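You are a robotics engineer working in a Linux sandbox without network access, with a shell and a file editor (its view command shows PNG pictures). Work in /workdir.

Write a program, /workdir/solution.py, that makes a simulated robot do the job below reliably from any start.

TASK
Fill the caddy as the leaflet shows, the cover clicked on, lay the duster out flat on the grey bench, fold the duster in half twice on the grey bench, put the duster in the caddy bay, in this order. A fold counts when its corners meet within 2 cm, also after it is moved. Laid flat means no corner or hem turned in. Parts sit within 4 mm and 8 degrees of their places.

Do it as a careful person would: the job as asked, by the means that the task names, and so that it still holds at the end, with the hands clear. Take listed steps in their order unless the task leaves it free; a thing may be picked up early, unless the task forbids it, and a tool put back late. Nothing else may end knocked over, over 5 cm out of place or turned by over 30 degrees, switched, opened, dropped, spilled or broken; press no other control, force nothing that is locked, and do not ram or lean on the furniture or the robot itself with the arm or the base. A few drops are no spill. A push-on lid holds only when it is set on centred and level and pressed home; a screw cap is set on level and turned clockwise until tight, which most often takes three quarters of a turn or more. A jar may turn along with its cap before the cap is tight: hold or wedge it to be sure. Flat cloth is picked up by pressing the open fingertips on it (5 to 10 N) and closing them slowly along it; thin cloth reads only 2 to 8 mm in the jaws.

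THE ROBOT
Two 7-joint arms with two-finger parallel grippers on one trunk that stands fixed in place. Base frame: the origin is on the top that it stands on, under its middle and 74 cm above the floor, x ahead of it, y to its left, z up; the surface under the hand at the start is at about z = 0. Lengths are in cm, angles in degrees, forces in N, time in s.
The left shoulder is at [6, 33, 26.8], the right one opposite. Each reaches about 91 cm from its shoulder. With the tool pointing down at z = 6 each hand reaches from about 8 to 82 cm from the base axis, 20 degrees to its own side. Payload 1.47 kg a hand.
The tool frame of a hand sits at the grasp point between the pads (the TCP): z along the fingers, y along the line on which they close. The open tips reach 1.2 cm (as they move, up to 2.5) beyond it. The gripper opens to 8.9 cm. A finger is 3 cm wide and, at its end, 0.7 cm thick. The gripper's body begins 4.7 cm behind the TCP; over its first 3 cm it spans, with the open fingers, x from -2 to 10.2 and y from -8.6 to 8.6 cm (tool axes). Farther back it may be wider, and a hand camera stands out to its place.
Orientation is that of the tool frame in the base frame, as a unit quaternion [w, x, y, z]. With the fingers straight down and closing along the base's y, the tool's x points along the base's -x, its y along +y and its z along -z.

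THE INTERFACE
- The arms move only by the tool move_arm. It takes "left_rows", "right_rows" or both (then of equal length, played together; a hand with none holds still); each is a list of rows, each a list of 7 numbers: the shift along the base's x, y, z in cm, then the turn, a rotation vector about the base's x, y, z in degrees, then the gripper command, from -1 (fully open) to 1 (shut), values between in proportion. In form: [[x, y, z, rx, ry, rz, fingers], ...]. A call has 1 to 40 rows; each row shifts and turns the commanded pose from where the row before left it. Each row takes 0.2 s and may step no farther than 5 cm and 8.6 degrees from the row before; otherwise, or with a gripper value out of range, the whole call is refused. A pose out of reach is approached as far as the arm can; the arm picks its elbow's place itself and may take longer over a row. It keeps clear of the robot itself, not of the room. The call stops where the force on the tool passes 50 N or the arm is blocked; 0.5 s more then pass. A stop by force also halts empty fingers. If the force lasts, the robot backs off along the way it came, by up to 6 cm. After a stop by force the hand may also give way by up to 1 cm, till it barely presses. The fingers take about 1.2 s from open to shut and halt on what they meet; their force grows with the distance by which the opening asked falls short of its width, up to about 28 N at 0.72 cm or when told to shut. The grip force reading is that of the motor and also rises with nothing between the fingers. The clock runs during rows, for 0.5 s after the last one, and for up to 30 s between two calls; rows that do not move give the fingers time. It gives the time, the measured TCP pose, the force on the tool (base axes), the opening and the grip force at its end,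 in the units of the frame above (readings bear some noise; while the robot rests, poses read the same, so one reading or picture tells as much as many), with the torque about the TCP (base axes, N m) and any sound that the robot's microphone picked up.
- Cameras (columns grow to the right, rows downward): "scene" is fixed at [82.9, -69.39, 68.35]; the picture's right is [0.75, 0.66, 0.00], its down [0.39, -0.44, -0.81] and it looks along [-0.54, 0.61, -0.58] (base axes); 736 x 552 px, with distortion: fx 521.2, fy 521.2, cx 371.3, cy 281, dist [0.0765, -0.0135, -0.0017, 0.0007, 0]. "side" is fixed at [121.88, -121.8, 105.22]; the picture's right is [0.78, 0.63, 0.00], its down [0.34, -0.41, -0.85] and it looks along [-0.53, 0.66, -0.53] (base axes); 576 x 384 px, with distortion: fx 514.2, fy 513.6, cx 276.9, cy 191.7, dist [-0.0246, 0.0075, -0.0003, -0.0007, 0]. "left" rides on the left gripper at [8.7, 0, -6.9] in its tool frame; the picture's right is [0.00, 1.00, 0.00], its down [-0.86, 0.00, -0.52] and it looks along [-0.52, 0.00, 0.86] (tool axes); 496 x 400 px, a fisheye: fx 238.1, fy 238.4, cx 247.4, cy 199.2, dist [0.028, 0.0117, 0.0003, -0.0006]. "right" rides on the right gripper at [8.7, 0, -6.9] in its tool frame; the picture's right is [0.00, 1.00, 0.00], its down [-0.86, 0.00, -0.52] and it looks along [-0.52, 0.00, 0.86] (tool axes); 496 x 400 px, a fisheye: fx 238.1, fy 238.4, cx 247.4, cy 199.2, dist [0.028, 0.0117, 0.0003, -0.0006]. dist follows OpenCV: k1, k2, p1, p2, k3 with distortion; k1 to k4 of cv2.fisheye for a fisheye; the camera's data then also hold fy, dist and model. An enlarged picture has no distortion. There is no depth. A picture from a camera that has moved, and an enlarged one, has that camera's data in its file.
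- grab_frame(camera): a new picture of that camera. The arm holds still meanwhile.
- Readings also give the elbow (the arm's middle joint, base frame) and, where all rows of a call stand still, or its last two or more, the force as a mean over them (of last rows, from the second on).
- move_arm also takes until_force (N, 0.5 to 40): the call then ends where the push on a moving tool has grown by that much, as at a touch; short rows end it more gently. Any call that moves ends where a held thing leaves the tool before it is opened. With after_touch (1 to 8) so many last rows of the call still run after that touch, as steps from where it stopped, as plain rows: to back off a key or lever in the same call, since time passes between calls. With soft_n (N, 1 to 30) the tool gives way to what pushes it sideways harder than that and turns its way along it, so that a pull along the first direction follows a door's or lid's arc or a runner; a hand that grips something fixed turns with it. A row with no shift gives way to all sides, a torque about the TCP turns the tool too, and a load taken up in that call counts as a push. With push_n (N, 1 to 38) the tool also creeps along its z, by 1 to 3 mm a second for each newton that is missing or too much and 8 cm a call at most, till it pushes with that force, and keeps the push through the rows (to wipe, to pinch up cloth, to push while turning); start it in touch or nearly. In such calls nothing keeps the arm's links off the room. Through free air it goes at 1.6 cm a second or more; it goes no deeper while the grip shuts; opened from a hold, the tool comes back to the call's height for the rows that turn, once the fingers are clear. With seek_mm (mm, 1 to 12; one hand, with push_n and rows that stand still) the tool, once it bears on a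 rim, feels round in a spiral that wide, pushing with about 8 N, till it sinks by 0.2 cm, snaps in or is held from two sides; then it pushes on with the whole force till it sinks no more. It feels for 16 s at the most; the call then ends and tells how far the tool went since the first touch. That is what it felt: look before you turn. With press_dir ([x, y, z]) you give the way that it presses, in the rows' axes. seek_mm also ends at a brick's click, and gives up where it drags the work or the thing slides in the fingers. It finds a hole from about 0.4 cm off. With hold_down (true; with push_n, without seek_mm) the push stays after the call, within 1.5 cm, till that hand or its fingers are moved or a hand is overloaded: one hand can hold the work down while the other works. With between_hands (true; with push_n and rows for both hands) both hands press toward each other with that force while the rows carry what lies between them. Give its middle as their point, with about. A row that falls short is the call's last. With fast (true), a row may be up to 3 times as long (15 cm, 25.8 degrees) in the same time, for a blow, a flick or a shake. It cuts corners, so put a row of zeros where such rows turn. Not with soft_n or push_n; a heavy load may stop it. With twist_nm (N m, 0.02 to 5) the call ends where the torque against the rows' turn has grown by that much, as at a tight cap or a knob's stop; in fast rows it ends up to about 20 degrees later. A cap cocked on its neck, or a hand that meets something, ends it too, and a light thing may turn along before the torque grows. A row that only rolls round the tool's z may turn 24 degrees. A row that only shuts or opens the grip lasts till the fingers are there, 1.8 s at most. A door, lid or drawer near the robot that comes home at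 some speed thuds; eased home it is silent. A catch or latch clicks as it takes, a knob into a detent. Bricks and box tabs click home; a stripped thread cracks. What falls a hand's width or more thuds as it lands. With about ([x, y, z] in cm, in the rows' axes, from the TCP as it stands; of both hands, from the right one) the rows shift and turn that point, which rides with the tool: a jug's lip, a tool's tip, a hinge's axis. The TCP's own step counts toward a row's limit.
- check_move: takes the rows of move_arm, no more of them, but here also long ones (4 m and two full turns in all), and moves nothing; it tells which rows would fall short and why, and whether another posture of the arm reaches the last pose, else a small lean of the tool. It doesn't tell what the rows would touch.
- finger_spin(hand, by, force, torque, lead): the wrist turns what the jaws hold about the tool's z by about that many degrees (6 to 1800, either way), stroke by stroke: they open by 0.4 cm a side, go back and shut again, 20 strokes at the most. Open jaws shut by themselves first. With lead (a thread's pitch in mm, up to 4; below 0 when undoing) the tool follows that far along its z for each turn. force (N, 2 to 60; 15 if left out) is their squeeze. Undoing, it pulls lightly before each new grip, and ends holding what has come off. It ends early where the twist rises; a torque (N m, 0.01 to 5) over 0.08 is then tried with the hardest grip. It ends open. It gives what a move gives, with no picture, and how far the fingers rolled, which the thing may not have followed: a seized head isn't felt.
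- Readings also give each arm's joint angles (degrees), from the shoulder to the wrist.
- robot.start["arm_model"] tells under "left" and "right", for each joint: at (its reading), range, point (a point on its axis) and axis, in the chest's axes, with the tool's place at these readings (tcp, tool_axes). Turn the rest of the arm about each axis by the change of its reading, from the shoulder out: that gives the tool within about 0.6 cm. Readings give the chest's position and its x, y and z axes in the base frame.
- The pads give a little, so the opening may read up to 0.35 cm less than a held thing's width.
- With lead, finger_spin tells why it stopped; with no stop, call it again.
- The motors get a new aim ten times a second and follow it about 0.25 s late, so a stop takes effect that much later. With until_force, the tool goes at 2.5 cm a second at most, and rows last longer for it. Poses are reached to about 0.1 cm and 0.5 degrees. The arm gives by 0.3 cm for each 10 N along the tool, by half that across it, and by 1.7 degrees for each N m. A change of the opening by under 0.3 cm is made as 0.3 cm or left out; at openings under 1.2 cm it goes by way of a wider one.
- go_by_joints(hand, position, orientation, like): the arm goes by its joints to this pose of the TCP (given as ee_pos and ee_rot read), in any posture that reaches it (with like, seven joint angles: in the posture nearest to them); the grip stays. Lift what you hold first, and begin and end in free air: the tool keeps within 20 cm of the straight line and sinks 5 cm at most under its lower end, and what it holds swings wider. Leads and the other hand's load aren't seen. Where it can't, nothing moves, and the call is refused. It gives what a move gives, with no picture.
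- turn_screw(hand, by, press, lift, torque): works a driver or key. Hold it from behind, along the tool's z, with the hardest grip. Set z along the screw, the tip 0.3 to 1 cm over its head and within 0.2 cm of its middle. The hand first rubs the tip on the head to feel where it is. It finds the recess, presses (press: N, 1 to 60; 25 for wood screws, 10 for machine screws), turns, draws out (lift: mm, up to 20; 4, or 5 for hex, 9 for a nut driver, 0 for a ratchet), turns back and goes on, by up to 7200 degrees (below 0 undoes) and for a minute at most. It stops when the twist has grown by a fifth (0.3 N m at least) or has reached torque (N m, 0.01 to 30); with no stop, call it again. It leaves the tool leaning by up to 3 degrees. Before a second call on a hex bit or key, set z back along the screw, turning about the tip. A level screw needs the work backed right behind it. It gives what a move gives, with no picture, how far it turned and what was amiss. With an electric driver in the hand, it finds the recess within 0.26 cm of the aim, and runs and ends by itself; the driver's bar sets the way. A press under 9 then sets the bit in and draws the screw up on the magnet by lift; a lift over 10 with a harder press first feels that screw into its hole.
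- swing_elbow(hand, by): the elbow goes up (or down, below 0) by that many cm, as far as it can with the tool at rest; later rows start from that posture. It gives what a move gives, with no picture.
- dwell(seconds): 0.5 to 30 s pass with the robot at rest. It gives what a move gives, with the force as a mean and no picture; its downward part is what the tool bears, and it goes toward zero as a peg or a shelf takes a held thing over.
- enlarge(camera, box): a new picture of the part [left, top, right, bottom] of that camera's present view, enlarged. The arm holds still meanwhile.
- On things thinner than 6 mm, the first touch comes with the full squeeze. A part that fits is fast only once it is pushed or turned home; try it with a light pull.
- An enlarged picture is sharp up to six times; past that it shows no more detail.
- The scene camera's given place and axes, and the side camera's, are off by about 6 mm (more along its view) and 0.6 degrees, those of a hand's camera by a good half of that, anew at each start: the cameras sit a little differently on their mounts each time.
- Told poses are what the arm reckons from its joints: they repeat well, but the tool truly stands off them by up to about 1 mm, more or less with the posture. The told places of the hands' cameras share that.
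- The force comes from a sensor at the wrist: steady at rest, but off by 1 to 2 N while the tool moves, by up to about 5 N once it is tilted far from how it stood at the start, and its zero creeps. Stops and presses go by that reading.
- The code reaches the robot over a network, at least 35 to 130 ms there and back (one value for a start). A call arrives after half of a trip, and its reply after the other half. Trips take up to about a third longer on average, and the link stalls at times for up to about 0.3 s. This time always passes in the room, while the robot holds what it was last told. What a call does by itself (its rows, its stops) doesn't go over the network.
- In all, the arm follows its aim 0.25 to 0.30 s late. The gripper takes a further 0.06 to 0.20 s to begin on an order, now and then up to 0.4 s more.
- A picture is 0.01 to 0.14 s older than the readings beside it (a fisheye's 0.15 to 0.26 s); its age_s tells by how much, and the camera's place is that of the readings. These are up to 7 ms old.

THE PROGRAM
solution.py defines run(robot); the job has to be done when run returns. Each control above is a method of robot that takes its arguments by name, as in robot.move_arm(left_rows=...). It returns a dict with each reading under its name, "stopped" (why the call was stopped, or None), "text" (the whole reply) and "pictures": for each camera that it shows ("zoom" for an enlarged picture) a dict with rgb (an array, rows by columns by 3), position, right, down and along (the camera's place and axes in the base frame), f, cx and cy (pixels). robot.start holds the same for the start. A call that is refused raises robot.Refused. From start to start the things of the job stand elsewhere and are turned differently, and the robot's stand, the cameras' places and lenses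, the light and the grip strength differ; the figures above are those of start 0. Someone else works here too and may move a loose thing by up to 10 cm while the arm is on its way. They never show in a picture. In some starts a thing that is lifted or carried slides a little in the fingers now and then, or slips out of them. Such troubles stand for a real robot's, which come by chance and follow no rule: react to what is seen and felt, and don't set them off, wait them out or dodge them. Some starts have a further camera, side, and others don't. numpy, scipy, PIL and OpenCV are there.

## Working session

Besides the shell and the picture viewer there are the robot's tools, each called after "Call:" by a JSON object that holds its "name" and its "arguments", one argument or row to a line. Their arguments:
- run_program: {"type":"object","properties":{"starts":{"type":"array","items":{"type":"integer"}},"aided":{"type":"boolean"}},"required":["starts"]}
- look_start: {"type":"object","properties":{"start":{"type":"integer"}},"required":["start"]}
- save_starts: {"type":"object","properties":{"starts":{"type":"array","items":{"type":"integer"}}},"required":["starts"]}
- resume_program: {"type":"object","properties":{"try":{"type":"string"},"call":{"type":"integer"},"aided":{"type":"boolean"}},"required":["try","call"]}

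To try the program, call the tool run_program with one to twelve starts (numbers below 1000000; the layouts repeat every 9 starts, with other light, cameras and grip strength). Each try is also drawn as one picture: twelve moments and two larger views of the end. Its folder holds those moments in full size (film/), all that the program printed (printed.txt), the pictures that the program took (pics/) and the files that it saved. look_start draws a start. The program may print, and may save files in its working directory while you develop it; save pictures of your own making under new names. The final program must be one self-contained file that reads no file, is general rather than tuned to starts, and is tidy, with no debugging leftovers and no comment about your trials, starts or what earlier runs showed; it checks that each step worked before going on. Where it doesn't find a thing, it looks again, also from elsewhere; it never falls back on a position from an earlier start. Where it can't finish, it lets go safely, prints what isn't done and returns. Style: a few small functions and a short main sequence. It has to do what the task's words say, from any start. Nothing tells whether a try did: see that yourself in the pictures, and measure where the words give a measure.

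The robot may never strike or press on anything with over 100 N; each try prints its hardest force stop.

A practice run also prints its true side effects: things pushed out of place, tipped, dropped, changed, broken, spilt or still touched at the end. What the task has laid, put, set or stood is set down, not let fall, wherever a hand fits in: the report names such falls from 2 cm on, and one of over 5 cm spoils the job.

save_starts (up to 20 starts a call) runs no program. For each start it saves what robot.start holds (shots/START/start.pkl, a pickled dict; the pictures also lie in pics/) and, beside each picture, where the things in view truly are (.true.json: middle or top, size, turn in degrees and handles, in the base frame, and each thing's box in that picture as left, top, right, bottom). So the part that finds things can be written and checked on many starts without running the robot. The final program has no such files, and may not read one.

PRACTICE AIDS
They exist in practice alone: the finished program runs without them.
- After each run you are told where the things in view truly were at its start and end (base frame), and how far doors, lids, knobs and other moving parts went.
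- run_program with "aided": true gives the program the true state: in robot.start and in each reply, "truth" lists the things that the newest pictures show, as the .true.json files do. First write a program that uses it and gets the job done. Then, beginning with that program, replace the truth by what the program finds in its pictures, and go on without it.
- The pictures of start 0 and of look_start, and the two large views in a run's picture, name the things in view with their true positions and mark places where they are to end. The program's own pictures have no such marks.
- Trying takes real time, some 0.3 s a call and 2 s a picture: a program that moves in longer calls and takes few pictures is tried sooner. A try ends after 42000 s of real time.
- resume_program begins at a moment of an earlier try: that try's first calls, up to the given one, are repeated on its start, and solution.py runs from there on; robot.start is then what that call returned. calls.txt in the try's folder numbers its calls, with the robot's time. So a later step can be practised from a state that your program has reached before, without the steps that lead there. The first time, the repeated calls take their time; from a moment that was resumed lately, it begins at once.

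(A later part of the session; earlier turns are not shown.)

```bash
cd /workdir && cat src/h_fold.py src/z_main.py
```

```text
# ---------------------------------------------------------------- handling the duster

PINCH = 4.5
BITE = .3
HELD = PINCH + BITE - .3
LAYER = .45
LOW = 1.
DRAG = 23.8
SHEAR = .8
SHORT = 4.9
HOLDS = list(product((1, -1), (0, -12, 12, -24, 24)))
ROLLS = {True: [(15, 0), (40, 0)], False: [(15, 0), (30, -15)]}
MILD = [hold for hold in HOLDS if abs(hold[1]) < 20]


def across(outward, side, tilt):
    """Tool axes that close along a direction, with the camera on one side or the other."""
    return down(bearing(outward) + 90 * side, tilt)


def ways_along(origin, ahead, axes, steps):
    """Waypoints for the fingertips, each given as distance ahead, height, forward lean of the wrist and opening."""
    return [by_tips(origin + far * ahead + z * UP, lean(bearing(ahead), roll) @ axes, width) for far, z, roll, width in steps]


def pinch_ways(hem, outward, hold, width=PINCH, bite=BITE):
    """Four waypoints: down onto the cloth with the outer finger just inside a hem, and up again shut."""
    return ways_along(hem - bite * outward, -outward, across(outward, *hold),
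                      [(9, 18, 0, width), (width / 2, 5, 0, width), (width / 2, .5, 0, width), (width - .3, 3.5, 0, 0)])


def set_down_ways(hem, outward, axes, z):
    """Five waypoints that put a pinched hem down at a place and undo the pinch."""
    return ways_along(hem - HELD * outward, outward, axes,
                      [(-1, z + 1.5, 0, 0), (0, z, 0, 0), (2.3, z, 0, 5), (2.3, 6, 0, 5), (0, 15, 0, 5)])


def trail_ways(hem, ahead, axes, roll):
    """Four waypoints that trail the hanging duster ahead, its lower hem coming to lie at a place."""
    return ways_along(hem, ahead, axes, [(3, 33, roll, 0), (-2, 27, roll, 0), (4, 23.3, roll, 0), (20, 6.5, 0, 0)])


def pinch(rig, stroke, layers):
    """Presses the fingertips on the cloth and closes them along it, the inner finger staying put."""
    rig.move({h: path[1:2] for h, path in stroke.items()})
    rig.follow({h: path[2:3] for h, path in stroke.items()}, .5, until_force=3)
    opening = next(iter(stroke.values()))[0][2]
    widths = np.r_[[opening] * 6, np.arange(opening, 1.2, -.45), [.5] * 4]
    shifts = -np.diff(np.r_[opening, widths]) / 2
    inward = {h: unit(at_height(path[0][0] - path[1][0], 0)) for h, path in stroke.items()}
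    rig.play({h: [[*way * shift, 0, 0, 0, width * (width > 1)] for shift, width in zip(shifts, widths)]
              for h, way in inward.items()}, push_n=10, press_dir=[0, 0, -1])
    if any(not LAYER * (layers - .5) < rig.width(h) < 3 for h in stroke):
        rig.grip(stroke, opening)
        raise Setback('the pinch missed the cloth')


def draw(rig, stroke, first, last, pace=1.5, **how):
    """Takes the pinched cloth through some of a stroke's waypoints."""
    for ways in list(zip(*stroke.values()))[first:last]:
        for _ in range(3):
            stopped = rig.follow({h: [way] for h, way in zip(stroke, ways)}, pace, **how)
            if min(map(rig.width, stroke)) < LAYER / 2:
                raise Setback('the duster slipped out')
            if 'left the tool' not in str(stopped):
                break
        if stopped and not how:
            raise Setback(stopped)


def lay(rig, stroke, first):
    """Takes the cloth through the rest of a stroke, whose last three waypoints let go of it."""
    draw(rig, stroke, first, -3)
    rig.follow({h: path[-3:-2] for h, path in stroke.items()}, .4)
    rig.move({h: path[-2:] for h, path in stroke.items()}, 2)


def spread_paths(corner, inward, along, hem, ahead, asides):
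    """The (cost, path) options for a hand that takes a corner, with the trailing at each of two distances aside."""
    for hold, later, (roll, last) in product(HOLDS, HOLDS, ROLLS[ahead[0] > 0]):
        axes = lean(bearing(ahead), last) @ across(ahead, *later)
        path = pinch_ways(corner + 1.5 * along, -inward, hold)
        path += ways_along(corner + 1.5 * along, inward, path[0][1], [(7, 13, 0, 0)])
        for aside in asides:
            path += trail_ways(hem + aside, ahead, axes, roll) + set_down_ways(hem + aside + SIDE * ahead, ahead, axes, LOW)
        twist = Rotation.from_matrix(axes @ path[0][1].T).magnitude()
        if twist < 2.6:
            yield twist + 2 * (hold[0] != later[0]) + (abs(hold[1]) + abs(later[1]) + roll / 4 + abs(last)) / 40, path


def spreads(rig, squares, tips):
    """The strokes that could lay the duster out by the two ends of a hem, on the best of the squares that will do."""
    (_, first, (onward, first_in)), (_, second, (second_in, back)) = tips
    corners = (first, first_in, onward), (second, second_in, back)
    narrow = np.linalg.norm(np.subtract(*(corner + HELD * inward + 1.5 * along for corner, inward, along in corners))) / 2
    options = []
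    for (cost, place, away), sign in product(squares, (1, -1)):
        ahead, left = sign * away, np.cross(UP, away)
        if len(options) < 80 and unit(np.cross(second - first, UP)) @ ahead > -.4:
            paths = {hand: list(spread_paths(*corner, place - SIDE / 2 * ahead, ahead,
                                             np.outer([np.clip(narrow - .5, 7, 12), 14], side * left)))
                     for hand, side, corner in zip(HANDS, (1, -1), corners[::-sign])}
            options += [(cost + extra, stroke, place) for extra, stroke in rig.pairs(paths)]
    return options


def spread(rig, eyes, options):
    """Lifts the duster with both hands, pulls it taut between them and lays it out."""
    _, stroke, place = rig.take_up(options)
    pinch(rig, stroke, 1)
    eyes.duster = place
    draw(rig, stroke, 3, 6, 2.5)
    draw(rig, stroke, 14, 15, .4, until_force=2)
    narrow, wide = (np.linalg.norm(stroke['left'][k][0] - stroke['right'][k][0]) for k in (5, 14))
    share = max(np.linalg.norm(rig.pose('left')[0] - rig.pose('right')[0]) - .6 - narrow, 0) / (wide - narrow)
    lay(rig, {h: [between(*ways, share) for ways in zip(path[5:14], path[14:])] for h, path in stroke.items()}, 1)


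def first_fold_paths(corner, inward, along, hem, away):
    """The (cost, path) options for a hand that lifts a far corner, trails the duster out upside down and doubles it back."""
    landing = hem + SHEAR * np.cross(away, UP)
    for (side, tilt), later, (roll, last) in product(HOLDS, HOLDS, ROLLS[False]):
        axes = across(away, *later)
        path = pinch_ways(corner + 1.5 * along, -inward, (side, tilt))
        path += ways_along(corner + 1.5 * along, inward, path[0][1], [(7, 13, 0, 0)])
        path += trail_ways(hem, -away, lean(bearing(-away), last) @ axes, roll)
        path += ways_along(hem, -away, axes, [(DRAG, 4, last, 0), (20.8, 6.8, last, 0), (14.3, 9, 0, 0)])
        path += ways_along(landing, -away, axes, [(8, 6.5, 0, 0)]) + set_down_ways(landing, away, axes, LOW + LAYER)
        if side == later[0]:
            yield (abs(tilt) + abs(later[1]) + roll / 4 + abs(last)) / 40, path


def first_folds(rig, squares, corners):
    """The strokes that could fold the flat duster, each with the way in which its free hems come to point."""
    options = []
    for cost, place, away in squares:
        far = np.roll(corners, -np.argmax((corners + np.roll(corners, -1, 0)) @ away), 0)
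        if len(options) < 80:
            paths = {hand: list(first_fold_paths(far[k], unit(far[3 - k] - far[k]), unit(far[1 - k] - far[k]),
                                                 place + 12.8 * away + side * (SIDE / 2 - 1.7) * np.cross(UP, away), away))
                     for hand, side, k in zip(HANDS, (1, -1), (1, 0))}
            options += [(cost + extra, stroke, away) for extra, stroke in rig.pairs(paths)]
    return options


def second_folds(corners):
    """The strokes that could fold a strip's third side onto its first, where the pinched hem flips flat as it is let go."""
    start, end = corners[2:].mean(0), corners[:2].mean(0)
    ahead = unit(end - start)
    for hand, (side, tilt), later in product(HANDS, HOLDS, (0, -12, 12)):
        axes = across(-ahead, side, tilt + later)
        path = pinch_ways(start, -ahead, (side, tilt), bite=.8)
        path += ways_along(start, ahead, axes, [(8.6, 7, 12, 0), (15.6, 9.5, 28, 0)])
        path += ways_along(end - SHORT * ahead, ahead, axes,
                           [(-3.3, 7, 35, 0), (0, 3, 35, 0), (-.9, 3.7, 35, 3.2), (2, 7.5, 35, 3.2), (2, 15, 15, 3.2)])
        yield abs(tilt) / 25 + abs(later) / 8, {hand: path}


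def handle(rig, options, layers, ignore=()):
    """Makes one of the strokes on offer, from the pinch to the letting go. Gives the rest of that option."""
    _, stroke, *rest = rig.take_up(options, ignore)
    pinch(rig, stroke, layers)
    lay(rig, stroke, 3)
    return rest


def shelvings(eyes, corners):
    """The strokes that could take the folded duster by its first side and trail it into the bay."""
    outward = np.cross(unit(corners[1] - corners[0]), UP)
    depth = (corners[0] - corners[3]) @ outward
    p, axes = eyes.poses['caddy']
    for hand, hold, quarter in product(HANDS, MILD, range(0, 360, 90)):
        ahead = axes @ heading(quarter)
        path = pinch_ways(corners[:2].mean(0), outward, hold, 6.5, 2)
        path += ways_along(corners[:2].mean(0), -outward, path[0][1], [(14, 11, 0, 0), (14, 26, 0, 0)])
        path += ways_along(p + axes @ (4, 0, .6) + (depth / 2 - 5) * ahead, ahead, across(ahead, *hold),
                           [(-11, 26, 0, 0), (-11, 12, 0, 0), (-7, 8.5, 0, 0), (-3, 4.5, 0, 0), (0, 1.8, 0, 0),
                            (0, 1.9, 0, 5.5), (0, 7, 0, 5.5), (-3, 15, 0, 5.5)])
        yield abs(hold[1]) / 12, {hand: path}


def hem_ends(rig, outline):
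    """Pairs of the outline's pointed places, counter-clockwise, those likeliest to be the two ends of a hem first."""
    tips, rated = list(tips_of(outline)), []
    for i, j in permutations(range(len(tips)), 2):
        (one, here, _), (other, there, _) = tips[i], tips[j]
        length = np.linalg.norm(there - here)
        straight = np.linalg.norm(np.linspace(here, there, 20)[:, None] - outline, axis=2).min(1).max() < 2
        passed = sum(max(0, 1 + tip[0] / 1.5) for tip in (tips * 2)[i + 1:j + len(tips) * (j < i)])
        if 14 < length < SIDE + 2:
            rated.append((one + other - 3 * passed + 2 * (straight and length > SIDE - 3)
                          + rig.chance.random() * rig.whim / 4, (tips[i], tips[j])))
    return [pair for _, pair in sorted(rated, key=lambda entry: -entry[0])]


def open_out(rig, eyes, outline):
    squares = lanes(eyes)
    for tips in hem_ends(rig, outline):
        options = spreads(rig, squares, tips)
        if options:
            return spread(rig, eyes, options)
    raise Setback('no corners of the duster are in reach')


def tend_duster(rig, eyes, folds):
    """Looks at the duster and takes it one step further; folds lists the directions of those made so far."""
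    outline = see_duster(eyes)
    corners, stray = box_of(outline, folds[0] if folds else heading(0))
    deep, wide = np.linalg.norm(corners[[1, 0, 0, 3]] - corners[[2, 3, 1, 2]], axis=1).reshape(2, 2)
    p, axes = eyes.poses['caddy']
    if len(folds) == 2 and np.abs((outline - p) @ axes - (4, 0, 0)).max() < 10:
        return True
    if stray > 1.5 or np.abs(deep - (SIDE, 15.2, 15.2)[len(folds)]).max() > 1.5 or np.abs(wide - (SIDE, SIDE, 15.5)[len(folds)]).max() > 1.5:
        folds.clear()
        open_out(rig, eyes, outline)
    elif not folds:
        folds += handle(rig, first_folds(rig, lanes(eyes), corners), 1)
    elif len(folds) == 1:
        handle(rig, second_folds(np.roll(corners, 1, 0)), 2)
        folds.append(np.cross(folds[0], UP))
    else:
        handle(rig, shelvings(eyes, np.roll(corners, 2, 0)), 4, ['caddy'])
        eyes.duster = p + axes @ (4, 0, 0)
    return False


# ---------------------------------------------------------------- the job

def persist(rig, what, tries, step, *arguments):
    """Repeats a step till it tells that it is done, letting go after each setback."""
    rig.whim = 0
    for _ in range(tries):
        try:
            if step(*arguments):
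                return True
            rig.whim = 0
        except (Setback, rig.robot.Refused) as setback:
            print(f'Setback ({what}): {setback}')
            rig.whim += 1
            rig.let_go()
    print(f'Not done: {what}')
    return False


def fill_caddy(rig, eyes):
    return (persist(rig, 'finding the caddy and the board', 4, eyes.survey)
            and all(persist(rig, f'placing the {name}', 6, stow, rig, eyes, name) for name in PARTS))


def run(robot):
    rig = Rig(robot)
    eyes = Eyes(rig)
    if fill_caddy(rig, eyes):
        persist(rig, 'folding and stowing the duster', STEPS, tend_duster, rig, eyes, [])
STEPS = 30
```

```bash
cd /workdir && cat src/a_base.py src/b_arm.py
```

```text
"""Fill the cleaning caddy, then spread, fold and stow the duster.

Lengths are in cm, angles in degrees and forces in N, all in the robot's base frame.
"""
from collections import namedtuple
from itertools import combinations, compress, islice, permutations, product

import cv2
import numpy as np
from scipy.ndimage import gaussian_filter, map_coordinates, minimum_filter1d
from scipy.spatial import ConvexHull
from scipy.spatial.transform import Rotation

HANDS = ('left', 'right')
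UP = np.array([0., 0., 1.])
OPEN = 8.9
HOVER = 20.
AMPLE = 2.5
PARK = {'left': ((50, 48, 45), 90), 'right': ((16, -68, 48), 180)}
# Posts are upright cylinders that the arms keep clear of: x, y, radius, top.
MAST = [(0, 0, 6, 10), (5, 0, 4, 10), (-1, 0, 3.5, 30), (-5, 0, 5, 85)]


class Setback(Exception):
    """A step didn't work; the robot looks again and retries."""


# ---------------------------------------------------------------- geometry

def unit(v):
    return np.asarray(v, float) / np.linalg.norm(v, axis=-1, keepdims=True)


def heading(angle):
    return np.array([np.cos(np.radians(angle)), np.sin(np.radians(angle)), 0.])


def bearing(v):
    return np.degrees(np.arctan2(v[1], v[0]))


def at_height(p, z):
    return np.array([p[0], p[1], z], float)


def turn(axis, angle):
    return cv2.Rodrigues(np.radians(angle) * np.asarray(axis, float))[0]


def lean(toward, angle):
    """The turn that tips an upright thing toward a heading."""
    return turn(heading(toward + 90), angle)


def down(yaw, tilt=0.):
    """Tool axes with the fingers down, the camera behind the heading and the wrist tipped along it."""
    return lean(yaw, tilt) @ turn(UP, yaw) @ np.diag([-1., 1., -1.])


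def tip_length(width):
    """How far the fingertips reach beyond the TCP at an opening."""
    return np.sqrt(5.5 ** 2 - (width / 2 - .9) ** 2) - 3


def by_tips(tips, axes, width):
    """The waypoint (TCP, tool axes, opening) that puts the fingertips at a place."""
    return tips - tip_length(width) * axes[:, 2], axes, width


# ---------------------------------------------------------------- arms

class Arm:
    """Kinematics and rough shape of one arm, for many postures at once."""

    def __init__(self, model, chest):
        self.at = np.array(model['at'])
        self.range = np.array(model['range'])
        self.points = np.array(model['point']) + chest
        self.axes = np.array([unit(axis) for axis in model['axis']])
        self.tcp = np.array(model['tcp']) + chest
        self.tool = Rotation.from_matrix(np.array(model['tool_axes']).T).as_matrix()
        self.shoulder = self.points[0]

    def forward(self, q):
        """The TCP, the tool's axes, and each joint's point and axis."""
        spin, shift = np.tile(np.eye(3), (len(q), 1, 1)), np.zeros((len(q), 3))
        points, axes = [], []
        for point, axis, angle in zip(self.points, self.axes, np.radians(q - self.at).T):
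            points.append(spin @ point + shift)
            axes.append(spin @ axis)
            cross = np.cross(np.eye(3), axis)
            spin = spin @ (np.eye(3) + np.multiply.outer(np.sin(angle), cross)
                           + np.multiply.outer(1 - np.cos(angle), cross @ cross))
            shift = points[-1] - spin @ point
        return spin @ self.tcp + shift, spin @ self.tool, np.stack(points, 1), np.stack(axes, 1)

    def reach(self, q, p, axes, rounds=3, free=np.ones(7)):
        """The postures that least joint motion leads to, and by how much they miss."""
        for _ in range(rounds):
            tcp, tool, points, pivots = self.forward(q)
            gain = np.concatenate([np.cross(pivots, tcp[:, None] - points) / 30, pivots], 2) * free[:, None]
            miss = np.c_[(p - tcp) / 30, np.cross(tool, axes, axis=1).sum(2) / 2]
            step = (gain @ np.linalg.solve(gain.swapaxes(1, 2) @ gain + 1e-3 * np.eye(6), miss[..., None]))[..., 0]
            q = q + np.degrees(step / np.maximum(1, 2 * np.abs(step).max(1, keepdims=True)))
        return q, 30 * np.linalg.norm(miss, axis=1)

    def upright(self, p, axes):
        """The postures with the elbow straight up that reach these poses."""
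        q = np.tile([0., 0, 0, 125, 0, 55, 0], (len(p), 1))
        q[:, 0] = bearing((p - 20 * axes[:, :, 2] - self.shoulder).T) * self.axes[0, 2]
        roll = self.forward(q)[1].swapaxes(1, 2) @ axes
        q[:, 6] = bearing([roll[:, 0, 0] + roll[:, 1, 1], roll[:, 1, 0] - roll[:, 0, 1]])
        q[:, 6] *= np.sign(self.axes[6] @ self.tool[:, 2])
        q = self.reach(q, p, axes, 12, np.array([1, 1, 0, 1, 1, 1, 1]))[0]
        q[:, 6] = (q[:, 6] + 180) % 360 - 180
        return q

    def balls(self, q, width):
        """Balls (x, y, z, radius) that cover the fingers (the first four), the hand and the arm."""
        tcp, tool, points, axes = self.forward(q)
        knuckle, back = np.interp(width, [0, 4, OPEN], [4.4, 6.1, 7.7]), np.interp(width, [0, 4, OPEN], [4.4, 5.1, 7])
        half = [(0, width / 2 + .2, tip_length(width) - 1.4, 1.4), (0, width / 2 + .8, -2.4, 1.5),
                (0, knuckle, -back, 1), (.4, 2.6, -7.4, 2.9), (0, 1.6, -12.5, 3.9)]
        hand = np.array([(x, side * y, z, r) for x, y, z, r in half for side in (1, -1)]
                        + [(-3.7, 0, -10, 2.6), (9.2, 0, -8.3, 1.9), (5.5, 0, -10.7, 1.2), (0, 0, -18, 4.3),
                           (0, 0, -24.7, 5)])
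        wrist, elbow = points[:, 5], points[:, 3]
        back = axes[:, 4] * np.sign(((elbow - wrist) * axes[:, 4]).sum(1, keepdims=True))
        links = [wrist + k * back for k in (0, 10, 20, 30)] + [elbow, (points[:, 2] + self.shoulder) / 2]
        links += [points[:, 0] + k * axes[:, 1] for k in (-8, 8)] + [points[:, 0] - k * UP for k in (0, 10, 20)]
        centres = np.concatenate([tcp[:, None] + hand[:, :3] @ tool.swapaxes(1, 2), np.stack(links, 1)], 1)
        return centres, np.r_[hand[:, 3], 6.5, 6, 6, 7, 7.5, 8, 7, 7, 9, 8.8, 9]

    def ease(self, q):
        """How far (in cm, roughly) a posture is from a joint's end, a stretched arm or an elbow far behind."""
        tcp, _, points, _ = self.forward(q)
        slack = np.minimum(q - self.range[:, 0], self.range[:, 1] - q).min(1)
        out, elbow = (tcp - self.shoulder)[:, :2], (points[:, 3] - self.shoulder)[:, :2]
        behind = np.linalg.norm(elbow, axis=1) * ((out * elbow).sum(1) < 0)
        return np.min([(slack - 5) / 4, (q[:, 3] - 38) / 8, (np.abs(q[:, 5]) - 8) / 4, (13.5 - behind) / 2,
                       (points[:, 3, 2] - 30) / 2], 0)


def between(start, end, share):
    """Waypoints part of the way from start to end."""
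    swing = Rotation.from_matrix(end[1] @ start[1].swapaxes(-1, -2)).as_rotvec()
    return (start[0] + share * (end[0] - start[0]), Rotation.from_rotvec(share * swing).as_matrix() @ start[1],
            start[2] + share * (end[2] - start[2]))


def steps_needed(start, end, length, angle):
    swing = Rotation.from_matrix(end[1] @ start[1].swapaxes(-1, -2)).magnitude()
    shift = np.linalg.norm(end[0] - start[0], axis=-1)
    return int(np.ceil(max(np.max(shift) / length, np.degrees(np.max(swing)) / angle, 1)))


def gap(one, other):
    """The least distance between two sets of balls."""
    (a, ra), (b, rb) = one, other
    square = (a ** 2).sum(-1)[..., None] + (b ** 2).sum(-1)[..., None, :] - 2 * a @ b.swapaxes(-1, -2)
    return (np.sqrt(np.maximum(square, 0)) - ra[:, None] - rb).min((-1, -2))


def post_gap(balls, posts):
    centres, radii = balls
    posts = np.array(posts, float)
    aside = np.linalg.norm(centres[:, :, None, :2] - posts[:, :2], axis=3) - posts[:, 2]
    above = centres[:, :, None, 2] - posts[:, 3]
    return (np.hypot(np.maximum(aside, 0), np.maximum(above, 0)) - radii[:, None]).min((1, 2))


class Rig:
    """Plans and makes the arms' moves. A stroke gives each hand that takes part a list of waypoints."""

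    def __init__(self, robot):
        self.robot, self.now = robot, robot.start
        chest = np.array(robot.start['chest position'])
        self.arms = {h: Arm(robot.start['arm_model'][h], chest) for h in HANDS}
        self.asked = {h: self.width(h) for h in HANDS}
        self.rest = {h: (np.array(p, float), down(yaw), OPEN) for h, (p, yaw) in PARK.items()}
        self.posts, self.sounds = {}, ''
        self.chance, self.whim = np.random.default_rng(0), 0

    def width(self, hand):
        return self.now[hand + '_grip_width']

    def pose(self, hand):
        axes = Rotation.from_quat(np.roll(self.now[hand + '_ee_rot'], -1)).as_matrix()
        return np.array(self.now[hand + '_ee_pos']), axes, self.asked[hand]

    def posture(self, hand, waypoint):
        return self.arms[hand].upright(waypoint[0][None], waypoint[1][None])

    def sweep(self, paths, ignore=()):
        """Steps through many paths for each hand, all with the same openings.

        Yields the balls of both arms, and the room that each moving one has on its own.
        """
        paths = {h: [(np.array([path[k][0] for path in many]), np.array([path[k][1] for path in many]), way[2])
                     for k, way in enumerate(many[0])] for h, many in paths.items()}
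        posts = sum((group for name, group in self.posts.items() if name not in ignore), MAST)
        q = {h: self.arms[h].upright(*path[0][:2]) for h, path in paths.items()}
        balls, room = {h: self.arms[h].balls(self.posture(h, self.rest[h]), OPEN) for h in HANDS}, {}
        for k in range(len(next(iter(paths.values())))):
            legs = {h: (path[max(k - 1, 0)], path[k]) for h, path in paths.items()}
            count = max(steps_needed(*leg, 5, 20) for leg in legs.values())
            for share in np.arange(1, count + 1) / count:
                for h, leg in legs.items():
                    p, axes, width = between(*leg, share)
                    q[h], miss = self.arms[h].reach(q[h], p, axes)
                    balls[h] = centres, radii = self.arms[h].balls(q[h], width)
                    own = gap((centres[:, :15], radii[:15]), (centres[:, -6:], radii[-6:]))
                    room[h] = np.min([self.arms[h].ease(q[h]), np.where(miss > .3, -miss, np.inf), own,
                                      post_gap(balls[h], posts) - .3, 2 * ((centres[..., 2] - radii)[:, 4:-3].min(1) - 1)], 0)
                yield balls['left'], balls['right'], room

    def margins(self, strokes, ignore=()):
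        """The least room that each stroke leaves."""
        steps = self.sweep({h: [stroke[h] for stroke in strokes] for h in strokes[0]}, ignore)
        return np.min([np.min([gap(left, right), *room.values()], 0) for left, right, room in steps], 0)

    def choose(self, options, ignore=()):
        """Of (cost, stroke, ...) options, the one that best weighs its cost against the room it leaves.

        The whim blurs the costs, so that a retry goes about it in another way.
        """
        best, top, groups = None, -np.inf, {}
        options = sorted(((cost + self.whim * self.chance.random(), *rest) for cost, *rest in options), key=lambda o: o[0])
        for k, option in enumerate(options):
            kind = str([(h, [way[2] for way in path]) for h, path in option[1].items()])
            groups.setdefault((k // 200, kind), []).append(option)
        for group in groups.values():
            if AMPLE - group[0][0] > top:
                room = self.margins([option[1] for option in group], ignore)
                worth = np.where(room > 0, np.minimum(room, AMPLE) - [option[0] for option in group], -np.inf)
                if worth.max() > top:
                    best, top = group[worth.argmax()], worth.max()
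        if best is None:
            raise Setback('no safe way for the arms')
        return best

    def pairs(self, paths):
        """The best (cost, stroke) options for both hands that can be made of each hand's (cost, path) options."""
        fit = {}
        for hand, options in paths.items():
            room = self.margins([{hand: path} for _, path in options]) if options else np.zeros(0)
            fit[hand] = sorted(compress(options, room > 0), key=lambda option: option[0])[:50]
            if not fit[hand]:
                return []
        steps = self.sweep({hand: [path for _, path in options] for hand, options in fit.items()})
        least = np.min([np.minimum(gap((left[0][:, None], left[1]), right), np.minimum.outer(room['left'], room['right']))
                        for left, right, room in steps], 0).ravel()
        options = [(left[0] + right[0], {'left': left[1], 'right': right[1]}) for left, right in product(*map(fit.get, HANDS))]
        order = np.argsort([cost for cost, _ in options] - np.minimum(least, AMPLE))
        return [options[k] for k in order if least[k] > 0][:40]

    def follow(self, stroke, pace=3., **how):
        """Moves through the waypoints in straight lines, pace cm to a row. Tells why it stopped, if it did."""
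        last, rows = {h: self.pose(h) for h in stroke}, {h: [] for h in stroke}
        for ways in zip(*stroke.values()):
            count = max(steps_needed(last[h], way, pace, min(8, 4 * pace)) for h, way in zip(stroke, ways))
            for h, (p, axes, width) in zip(stroke, ways):
                swing = Rotation.from_matrix(axes @ last[h][1].T).as_rotvec(degrees=True)
                rows[h] += [[*(p - last[h][0]) / count, *swing / count, w]
                            for w in np.linspace(last[h][2], width, count + 1)[1:]]
                last[h] = p, axes, width
        return self.play(rows, **how)

    def play(self, rows, **how):
        """Plays rows of shift, turn and opening."""
        for first in range(0, len(next(iter(rows.values()))), 40):
            part = {h: np.array(rows[h][first:first + 40], float) for h in rows}
            self.asked.update({h: part[h][-1, 6] for h in part})
            self.now = self.robot.move_arm(**{h + '_rows': np.c_[r[:, :6], np.clip(1 - 2 * r[:, 6] / OPEN, -1, 1)].tolist()
                                              for h, r in part.items()}, **how)
            self.sounds += self.now.get('heard', '')
            if self.now['stopped'] or 'out of reach' in self.now['text']:
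                return self.now['stopped'] or 'out of reach'
        return None

    def move(self, stroke, pace=3.):
        """Follows a stroke through free air."""
        stopped = self.follow(stroke, pace)
        if stopped:
            raise Setback(stopped)

    def grip(self, hands, width):
        return self.play({h: [[0, 0, 0, 0, 0, 0, width]] for h in hands})

    def rise(self):
        """Lifts each hand that is still low."""
        poses = {h: self.pose(h) for h in HANDS}
        low = {h: [(at_height(p, HOVER), axes, width)] for h, (p, axes, width) in poses.items() if p[2] < HOVER - 3}
        if low:
            self.follow(low)

    def let_go(self):
        """Sets down whatever the hands hold, and lifts them."""
        held = {h: self.pose(h) for h in HANDS if self.asked[h] == 0 and self.width(h) > .25}
        if held:
            self.follow({h: [(at_height(p, 3), axes, 0)] for h, (p, axes, _) in held.items()}, .5, until_force=4)
            self.grip(held, min(OPEN, max(map(self.width, held)) + 2.5))
        self.rise()

    def jump(self, hand, waypoint):
        """Takes an empty hand by its joints to a waypoint, ending with the elbow up."""
        start, end = np.array(self.now[hand + '_joint angles']), self.posture(hand, waypoint)[0]
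        if np.abs(end - start).max() < 8 and np.linalg.norm(self.pose(hand)[0] - waypoint[0]) < .3:
            return
        postures = np.linspace(start, end, 2 + int(abs(end[0] - start[0]) / 65))[1:]
        places, tools = self.arms[hand].forward(postures)[:2]
        places[-1], tools[-1] = waypoint[:2]
        for p, axes, like in zip(places, tools, postures):
            quaternion = np.roll(Rotation.from_matrix(axes).as_quat(), 1)
            self.now = self.robot.go_by_joints(hand=hand, position=p.tolist(), orientation=quaternion.tolist(),
                                               like=like.tolist())
            if self.now['stopped']:
                raise Setback(self.now['stopped'])

    def begin(self, stroke):
        """Brings the hands to a stroke's first waypoints and parks the one that has no part in it."""
        self.rise()
        if len(stroke) == 2:
            self.jump('left', self.rest['left'])
        for hand in sorted(HANDS[::-1], key=lambda h: h in stroke):
            self.jump(hand, stroke[hand][0] if hand in stroke else self.rest[hand])
        for hand, path in stroke.items():
            if abs(self.asked[hand] - path[0][2]) > .2:
                self.grip([hand], path[0][2])

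    def take_up(self, options, ignore=()):
        """Chooses a stroke and begins it, passing over those whose start the robot refuses."""
        options = list(options)
        for _ in range(5):
            option = self.choose(options, ignore)
            try:
                self.begin(option[1])
                return option
            except self.robot.Refused:
                hand, path = next(iter(option[1].items()))
                options = [o for o in options if hand not in o[1] or np.abs(o[1][hand][0][1] - path[0][1]).max() > .3]
        raise Setback('the robot finds no way to the start')
```

```bash
cd /workdir && cat src/c_sight.py src/d_things.py src/e_eyes.py
```

```text
# ---------------------------------------------------------------- pictures

# Hue, its spread and the least strength of each colour, after balancing on the grey bench.
COLOURS = {'red': (0, 11, .33), 'orange': (20, 8.5, .35), 'wood': (33, 7, .18), 'yellow': (46, 9, .3),
           'green': (148, 26, .04), 'teal': (179, 13, .23), 'blue': (203, 12, .27)}


class View:
    """A hand camera's picture. The fix is that camera's shift and turn on its mount."""

    def __init__(self, picture, hand, fix):
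        self.picture, self.hand, self.fix = picture, hand, fix
        self.origin = np.array(picture['position'])
        self.axes = np.array([picture['right'], picture['down'], picture['along']])
        rgb = cv2.GaussianBlur(picture['rgb'].astype(np.float32), (0, 0), .8) + 4
        grey = rgb[(rgb.min(2) > .7 * rgb.max(2)) & (rgb.max(2) > 40)]
        if len(grey):
            rgb /= np.median(grey / grey.mean(1, keepdims=True), axis=0)
        self.rgb, self.maps = rgb, {}

    def local(self, points):
        return ((points - self.origin) @ self.axes.T - self.fix[:3]) @ turn(self.fix[3:], 1)

    def project(self, points):
        ray, picture = self.local(points), self.picture
        scale = 1 / np.maximum(ray[..., 2], 1e-3)
        if picture.get('model') == 'fisheye':
            aside = np.hypot(ray[..., 0], ray[..., 1]) + 1e-9
            angle = np.arctan2(aside, ray[..., 2])
            scale = angle * np.polyval([*picture['dist'][::-1], 1], angle ** 2) / aside
        focus = picture['f'], picture.get('fy', picture['f'])
        return ray[..., :2] * scale[..., None] * focus + (picture['cx'], picture['cy'])

    def likeness(self, colour):
        """A picture that is higher by about 1 where it has this colour."""
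        if colour not in self.maps:
            red, green, blue = np.moveaxis(self.rgb, 2, 0)
            if colour == 'white':
                self.maps[colour] = 3.5 * np.log(self.rgb.min(2)) - np.clip(11 * np.log(green / red), 0, 1)
            elif colour == 'dark':
                self.maps[colour] = np.clip(1.6 * np.log(np.median(green) / self.rgb.max(2)) - .8, 0, 1)
            elif colour == 'felt':
                self.maps[colour] = -2.2 * np.log(self.rgb.max(2)) - 2 * self.likeness('red')
            else:
                hue, spread, strength = COLOURS[colour]
                tint = (red - (green + blue) / 2 + .866j * (green - blue)) / self.rgb.max(2) / np.exp(1j * np.radians(hue))
                self.maps[colour] = (np.clip(tint.real / strength - .5, 0, 1)
                                     * np.clip(2.5 - 2 * np.abs(np.angle(tint, deg=True)) / spread, 0, 1))
        return self.maps[colour]

    def read(self, colour, pixels):
        """The likeness at these pixels, NaN outside the picture."""
        return map_coordinates(self.likeness(colour), [pixels[..., 1], pixels[..., 0]], order=1, cval=np.nan)


class Piece:
    """A convex solid of one colour, in the frame of the thing that it belongs to."""

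    def __init__(self, colour, points):
        self.colour, self.points, self.hull = colour, np.array(points), ConvexHull(points)
        self.middle = self.points.mean(0)

    def outline(self, eye):
        """Evenly spaced points on the outline that the eye sees, and its outward normals."""
        front = self.hull.equations @ [*eye, 1] > 0
        facet, corner = np.nonzero(front[:, None] & ~front[self.hull.neighbors])
        start, end = (self.points[self.hull.simplices[facet, corner - k]] for k in (1, 2))
        normals = np.cross(end - start, start - eye)
        lengths = np.linalg.norm(normals, axis=1) / np.linalg.norm(start - eye, axis=1)
        normals = unit(normals * np.sign((normals * (start - self.middle)).sum(1, keepdims=True)))
        marks = np.r_[0, np.cumsum(lengths)]
        count = int(12 * np.sqrt(marks[-1]))
        share, edge = np.modf(np.interp((np.arange(count) + .5) * marks[-1] / count, marks, np.arange(len(marks))))
        edge = edge.astype(int)
        return start[edge] + share[:, None] * (end - start)[edge], normals[edge]

    def met(self, eye, points):
        """How far along the ray to each point it enters this piece (1 at the point, inf if never)."""
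        near, far = self.hull.equations @ [*eye, 1], np.c_[points, np.ones(len(points))] @ self.hull.equations.T
        share = near / (near - far + 1e-12)
        enter, leave = np.where(near > far, share, -np.inf).max(1), np.where(near > far, np.inf, share).min(1)
        return np.where(enter < leave, enter, np.inf)


def barrel(colour, *rings, x=0, y=0):
    return Piece(colour, [radius * heading(a) + (x, y, z) for radius, z in rings for a in range(0, 360, 15)])


def block(colour, length, width, low, high, x=0, y=0):
    return Piece(colour, list(product((x - length / 2, x + length / 2), (y - width / 2, y + width / 2), (low, high))))


def edges(view, pieces, pose, span):
    """Looks across a thing's outline, span cm each way, for the edges in the picture.

    Gives the outline's points and normals, the edges' offsets from them, and how clear the edges are.
    """
    p, axes = pose
    eye, found = (view.origin - p) @ axes, []
    step = max(.025, .6 * np.linalg.norm(eye) / view.picture['f'], span / 25)
    count = int(np.ceil(span / step))
    offsets = step * np.arange(-count - 3, count + 4)
    for piece in pieces:
        points, normals = piece.outline(eye)
        seen = np.ones(len(points), bool)
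        for other in pieces:
            if other is not piece:
                seen &= other.met(eye, points + .15 * normals) > (9 if other.colour == piece.colour else .985)
        points, normals = p + points[seen] @ axes.T, normals[seen] @ axes.T
        line = view.read(piece.colour, view.project(points[:, None] + offsets[:, None] * normals[:, None]))
        drop = sum(weight * (line[:, 3 - k:-3 - k] - line[:, 3 + k:][:, :2 * count + 1])
                   for k, weight in ((1, .25), (2, .45), (3, .3)))
        best = np.argmax(np.nan_to_num(drop) * (1 - .4 * (offsets[3:-3] / offsets[-4]) ** 2), 1)
        found.append(np.c_[points, normals, offsets[3:-3][best], np.clip(drop[np.arange(len(best)), best], 0, 1)])
    found = np.concatenate(found)
    found = found[np.isfinite(found[:, 7])]
    return found[:, :3], found[:, 3:6], found[:, 6], found[:, 7]


def fit(views, pieces, pose, loose, spans, fixes=()):
    """Moves a pose, and the cameras' fixes if given, till the outlines lie on the pictures' edges.

    loose tells how freely it may shift along and turn about x, y and z. Gives the pose and a score up to 1.
    """
    p, axes = pose
    slack = np.r_[loose, [.3, .3, .3, .35, .35, .35] * len(fixes)]
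    moved = np.r_[np.zeros(6), np.ravel(fixes)]
    for span in spans:
        rows, gaps, weights = [], [], []
        centre = p + axes @ pieces[0].middle
        for view in views:
            points, normals, offsets, clear = edges(view, pieces, (p, axes), span)
            levers = np.radians(np.cross(points - centre, normals))
            camera = -np.c_[normals @ view.axes.T, np.radians(np.cross(points - view.origin, normals)) @ view.axes.T]
            rows.append(np.hstack([normals, levers] + [camera * (fix is view.fix) for fix in fixes]))
            gaps.append(offsets)
            weights.append(clear ** 2)
        rows, gaps, weights = map(np.concatenate, (rows, gaps, weights))
        change, noise = np.zeros(len(slack)), .05 + span / 4
        for _ in range(5):
            trust = weights / (noise ** 2 + (gaps - rows @ change) ** 2) / 5
            change = np.linalg.solve((rows.T * trust) @ rows + np.diag(slack ** -2.), (rows.T * trust) @ gaps - moved / slack ** 2)
        moved += change
        axes = turn(change[3:6], 1) @ axes
        p = centre + change[:3] - axes @ pieces[0].middle
        for k, fix in enumerate(fixes, 1):
            fix[:] = moved[6 * k:6 * k + 6]
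    clear = np.concatenate([edges(view, pieces, (p, axes), spans[-1] / 2)[3] for view in views])
    return (p, axes), clear.sum() / max(len(clear), 20)


def spots(views, piece, around, radius, heights):
    """The places where two views agree on a patch of a piece's colour and size, each with its long direction."""
    size = np.median(np.ptp(piece.points, axis=0)) / 2
    step = np.clip(size / 2.5, .3, 1.5)
    across = np.arange(-radius, radius, step)
    grid = np.stack(np.meshgrid(around[0] + across, around[1] + across, heights, indexing='ij'), -1)
    cuts = np.array([view.read(piece.colour, view.project(grid)) for view in views])
    seen = np.isfinite(cuts)
    cuts = np.where(seen, cuts, np.median(cuts[seen]) if seen.any() else 0)
    inner, outer = (gaussian_filter(cuts, (0, k * size / step, k * size / step, 0)) for k in (.5, 1.3))
    votes, shared = np.sort((inner - outer) * seen, 0)[-2], np.sort(cuts, 0)[-2]
    while votes.max() > .08:
        best = np.unravel_index(votes.argmax(), votes.shape)
        away = grid - grid[best]
        distance = np.linalg.norm(away, axis=3)
        patch = away[(distance < np.ptp(piece.points, axis=0).max() * .8) & (shared > shared[best] - .5)]
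        yield grid[best], bearing(np.linalg.eigh(np.cov(patch[:, :2].T, bias=True))[1][:, 1])
        votes[distance < 2.5 * size] = 0

# ---------------------------------------------------------------- things

def marker(colour):
    """The cap, and as much of the barrel as shows above a socket."""
    return [barrel(colour, (.68, 7.4), (.68, 11.1), (.5, 11.25)), barrel('white', (.66, 3.4), (.66, 7.4))]


# Each thing stands on its frame's origin, and is looked for by its first piece.
SHAPES = {
    'caddy': [block('teal', 28.05, 20.05, 0, .6), block('teal', 20.1, 20.1, 0, 2.55, x=4.05),
              barrel('teal', (2.42, .6), (2.42, 3.9), x=-10, y=6.85),
              barrel('orange', (1.1, .6), (1.1, 4.05), x=-8, y=1.2)],
    'board': [block('wood', 8.4, 2.9, .9, 3.75, x=4.3, y=5), block('green', 20, 20, .2, .9)],
    'bottle': [barrel('blue', (1.87, 0), (1.87, 8.25), (1.3, 8.55)), barrel('white', (1.1, 8.55), (1.1, 9.8), (.67, 11.4))],
    'cover': [barrel('white', (1.45, 3.3), (1.45, 3.35))],
    'black marker': marker('dark'),
    'orange marker': marker('orange'),
    'eraser': [block('red', 6.9, 3.55, .7, 3.15), block('felt', 6.9, 3.5, 0, .7)],
}
# The ways in which a thing can lie besides upright, as turns about its x and y.
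TUMBLES = {'bottle': [(0, 90)], 'black marker': [(0, 90)], 'orange marker': [(0, 90)],
           'eraser': [(90, 0), (180, 0), (0, 90)]}
# The score from which a fit counts.
SURE = {'caddy': .55, 'board': .45, 'bottle': .5, 'cover': .82, 'black marker': .53, 'orange marker': .53, 'eraser': .47}
FLAT = (3, 3, .01, .01, .01, 20)
LEVEL = (2, 2, 2, .01, .01, 20)
FREE = (2, 2, 2, 20, 20, 20)


def find(views, name, around, radius):
    """The pose of a thing that best fits the views, and its score."""
    pieces, best = SHAPES[name], (None, 0)
    spans = np.geomspace(max(np.ptp(piece.points) for piece in pieces) / 4 + .3, .2, 7)
    fixed = name in ('caddy', 'board')
    heights = pieces[0].middle[2:] if fixed else np.arange(.7, 13)
    for place, long_way in islice(spots(views, pieces[0], around, radius, heights), 12 if pieces[0].colour == 'dark' else 5):
        for tumble, yaw, loose in product([(0, 0)] + TUMBLES.get(name, []), (long_way, long_way + 180),
                                          [FLAT] if fixed else [LEVEL, FREE]):
            axes = turn(UP, yaw) @ turn((*tumble, 0), 1)
            pose, score = fit(views, pieces, (place - axes @ pieces[0].middle, axes), loose, spans)
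            if min((pose[0] + piece.points @ pose[1].T)[:, 2].min() for piece in pieces) < -.7:
                continue
            if score - .04 * (loose is FREE) > best[1]:
                best = pose, score - .04 * (loose is FREE)
    return best


def posts_of(name, pose):
    """Posts that cover a thing."""
    for piece in SHAPES[name]:
        points = pose[0] + piece.points @ pose[1].T
        ways = np.linalg.eigh(np.cov(points[:, :2].T))[1]
        radius, length = np.ptp(points[:, :2] @ ways, axis=0) / 2
        if points[:, 2].max() > 1:
            for along in np.linspace(radius - length, length - radius, round(2 * length / radius - 1)):
                yield *points.mean(0)[:2] + along * ways[:, 1], radius, points[:, 2].max()


class Eyes:
    """Looks with the hands' cameras, and keeps the poses of the things found."""

    def __init__(self, rig):
        self.rig, self.poses, self.looks, self.duster = rig, {}, 0, np.array([30., 0, 0])
        self.fix = {h: np.zeros(6) for h in HANDS}
        self.first = {h: (rig.pose(h), self.shoot(h)) for h in HANDS}

    def shoot(self, hand, target=None, span=None):
        """The hand camera's whole view, or an enlarged one of span cm round a target."""
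        if span is None:
            return View(self.rig.robot.grab_frame(camera=hand)['pictures'][hand], hand, self.fix[hand])
        (then, first), now = self.first[hand], self.rig.pose(hand)
        point, size = then[0] + then[1] @ now[1].T @ (target - now[0]), np.array(first.rgb.shape[1::-1])
        half = min(first.picture['f'] * np.arctan(span / 2 / np.linalg.norm(point - first.origin)), size[1] / 2 - 10)
        middle = np.clip(first.project(point), half, size - 1 - half)
        box = np.r_[middle - half, middle + half].astype(int).tolist()
        return View(self.rig.robot.enlarge(camera=hand, box=box)['pictures']['zoom'], hand, self.fix[hand])

    def look(self, target, span=None, count=2, hands=HANDS, distance=38):
        """Views of a place from different sides, and from others at each call."""
        views, taken, self.looks = [], [], self.looks + 1
        for _ in range(count):
            options = []
            for hand, yaw, tilt in product(hands, range(0, 360, 30), (-10, 10, 30)):
                axes = down(yaw, tilt)
                p = target - axes @ ((8.7, 0, -6.9) + distance * np.array([-.33, 0, .945]))
                cost = (sum(3 * max(0, heading(yaw) @ heading(other) + .5) for other in taken) + (tilt + 10) / 30
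                        + heading(yaw) @ heading(137 * self.looks) / 3)
                if p[0] > 12 and abs(p[1]) < 55:
                    options.append((cost, {hand: [(p, axes, OPEN)]}, hand, yaw))
            _, _, hand, yaw = self.rig.take_up(options)
            taken.append(yaw)
            views.append(self.shoot(hand, target, span))
        return views

    def note(self, name, pose):
        self.poses[name], self.rig.posts[name] = pose, list(posts_of(name, pose))

    def survey(self):
        """Finds the caddy and the board, and from the caddy's outline how the cameras sit on the hands."""
        views = [view for hand, y in zip(HANDS, (20, -20))
                 for view in self.look(np.array([33, y, 0]), hands=[hand], distance=50)]
        for name in ('caddy', 'board'):
            pose, score = find(views, name, (35, 0), 65)
            if score < SURE[name] / 2:
                raise Setback(f'the {name} is not in sight')
            self.note(name, pose)
        pose = self.poses['caddy']
        views = [view for hand in HANDS for view in self.look(pose[0], 42, 3, [hand])]
        pose, score = fit(views, SHAPES['caddy'], pose, FLAT, [1.5, 1, .6, .3, .2, .15], list(self.fix.values()))
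        if score < SURE['caddy']:
            raise Setback('the caddy is not clear to see')
        self.note('caddy', pose)
        self.search('board', [], [self.poses['board'][0]])
        return True

    def spot(self, names, place):
        """Looks round a place, notes those of the things that lie there, and tells which they are."""
        views = self.look(at_height(place, 3), 36)
        fits = {name: find(views, name, place, 17) for name in names}
        found = [name for name in names if fits[name][1] > SURE[name]]
        for name in found:
            self.note(name, fits[name][0])
        return found

    def search(self, name, others, places):
        """Looks for a thing at likely places, then all over the bench."""
        grid = sorted(product((18, 38, 58), range(-40, 41, 20)), key=lambda p: np.hypot(*(p - places[0][:2])))
        for place in places * 2 + grid:
            try:
                if name in self.spot([name, *others], place):
                    return
            except (Setback, self.rig.robot.Refused):
                continue
        raise Setback(f'the {name} is not to be found')

    def review_caddy(self):
        """Looks at the caddy's seats and notes where it now stands. Gives the views."""
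        pose = self.poses['caddy']
        views = self.look(pose[0] + pose[1] @ (-8, 0, 4), 38)
        pose, score = fit(views, SHAPES['caddy'], pose, FLAT, [3, 2, 1, .6, .3, .2, .15])
        if score > SURE['caddy']:
            self.note('caddy', pose)
        else:
            self.search('caddy', [], [pose[0]])
        return views

    def confirm(self, hand, name):
        """Checks from where the hand is that a thing has stayed in its place."""
        pieces, (p, axes) = SHAPES[name], self.poses[name]
        view = self.shoot(hand, p + axes @ pieces[0].middle, 12 + np.ptp(pieces[0].points))
        pose, score = fit([view], pieces, (p, axes), FLAT, [1, .6, .3, .2])
        if score < .3 or np.linalg.norm(pose[0] - p) > .65:
            raise Setback(f'the {name} has moved')
```

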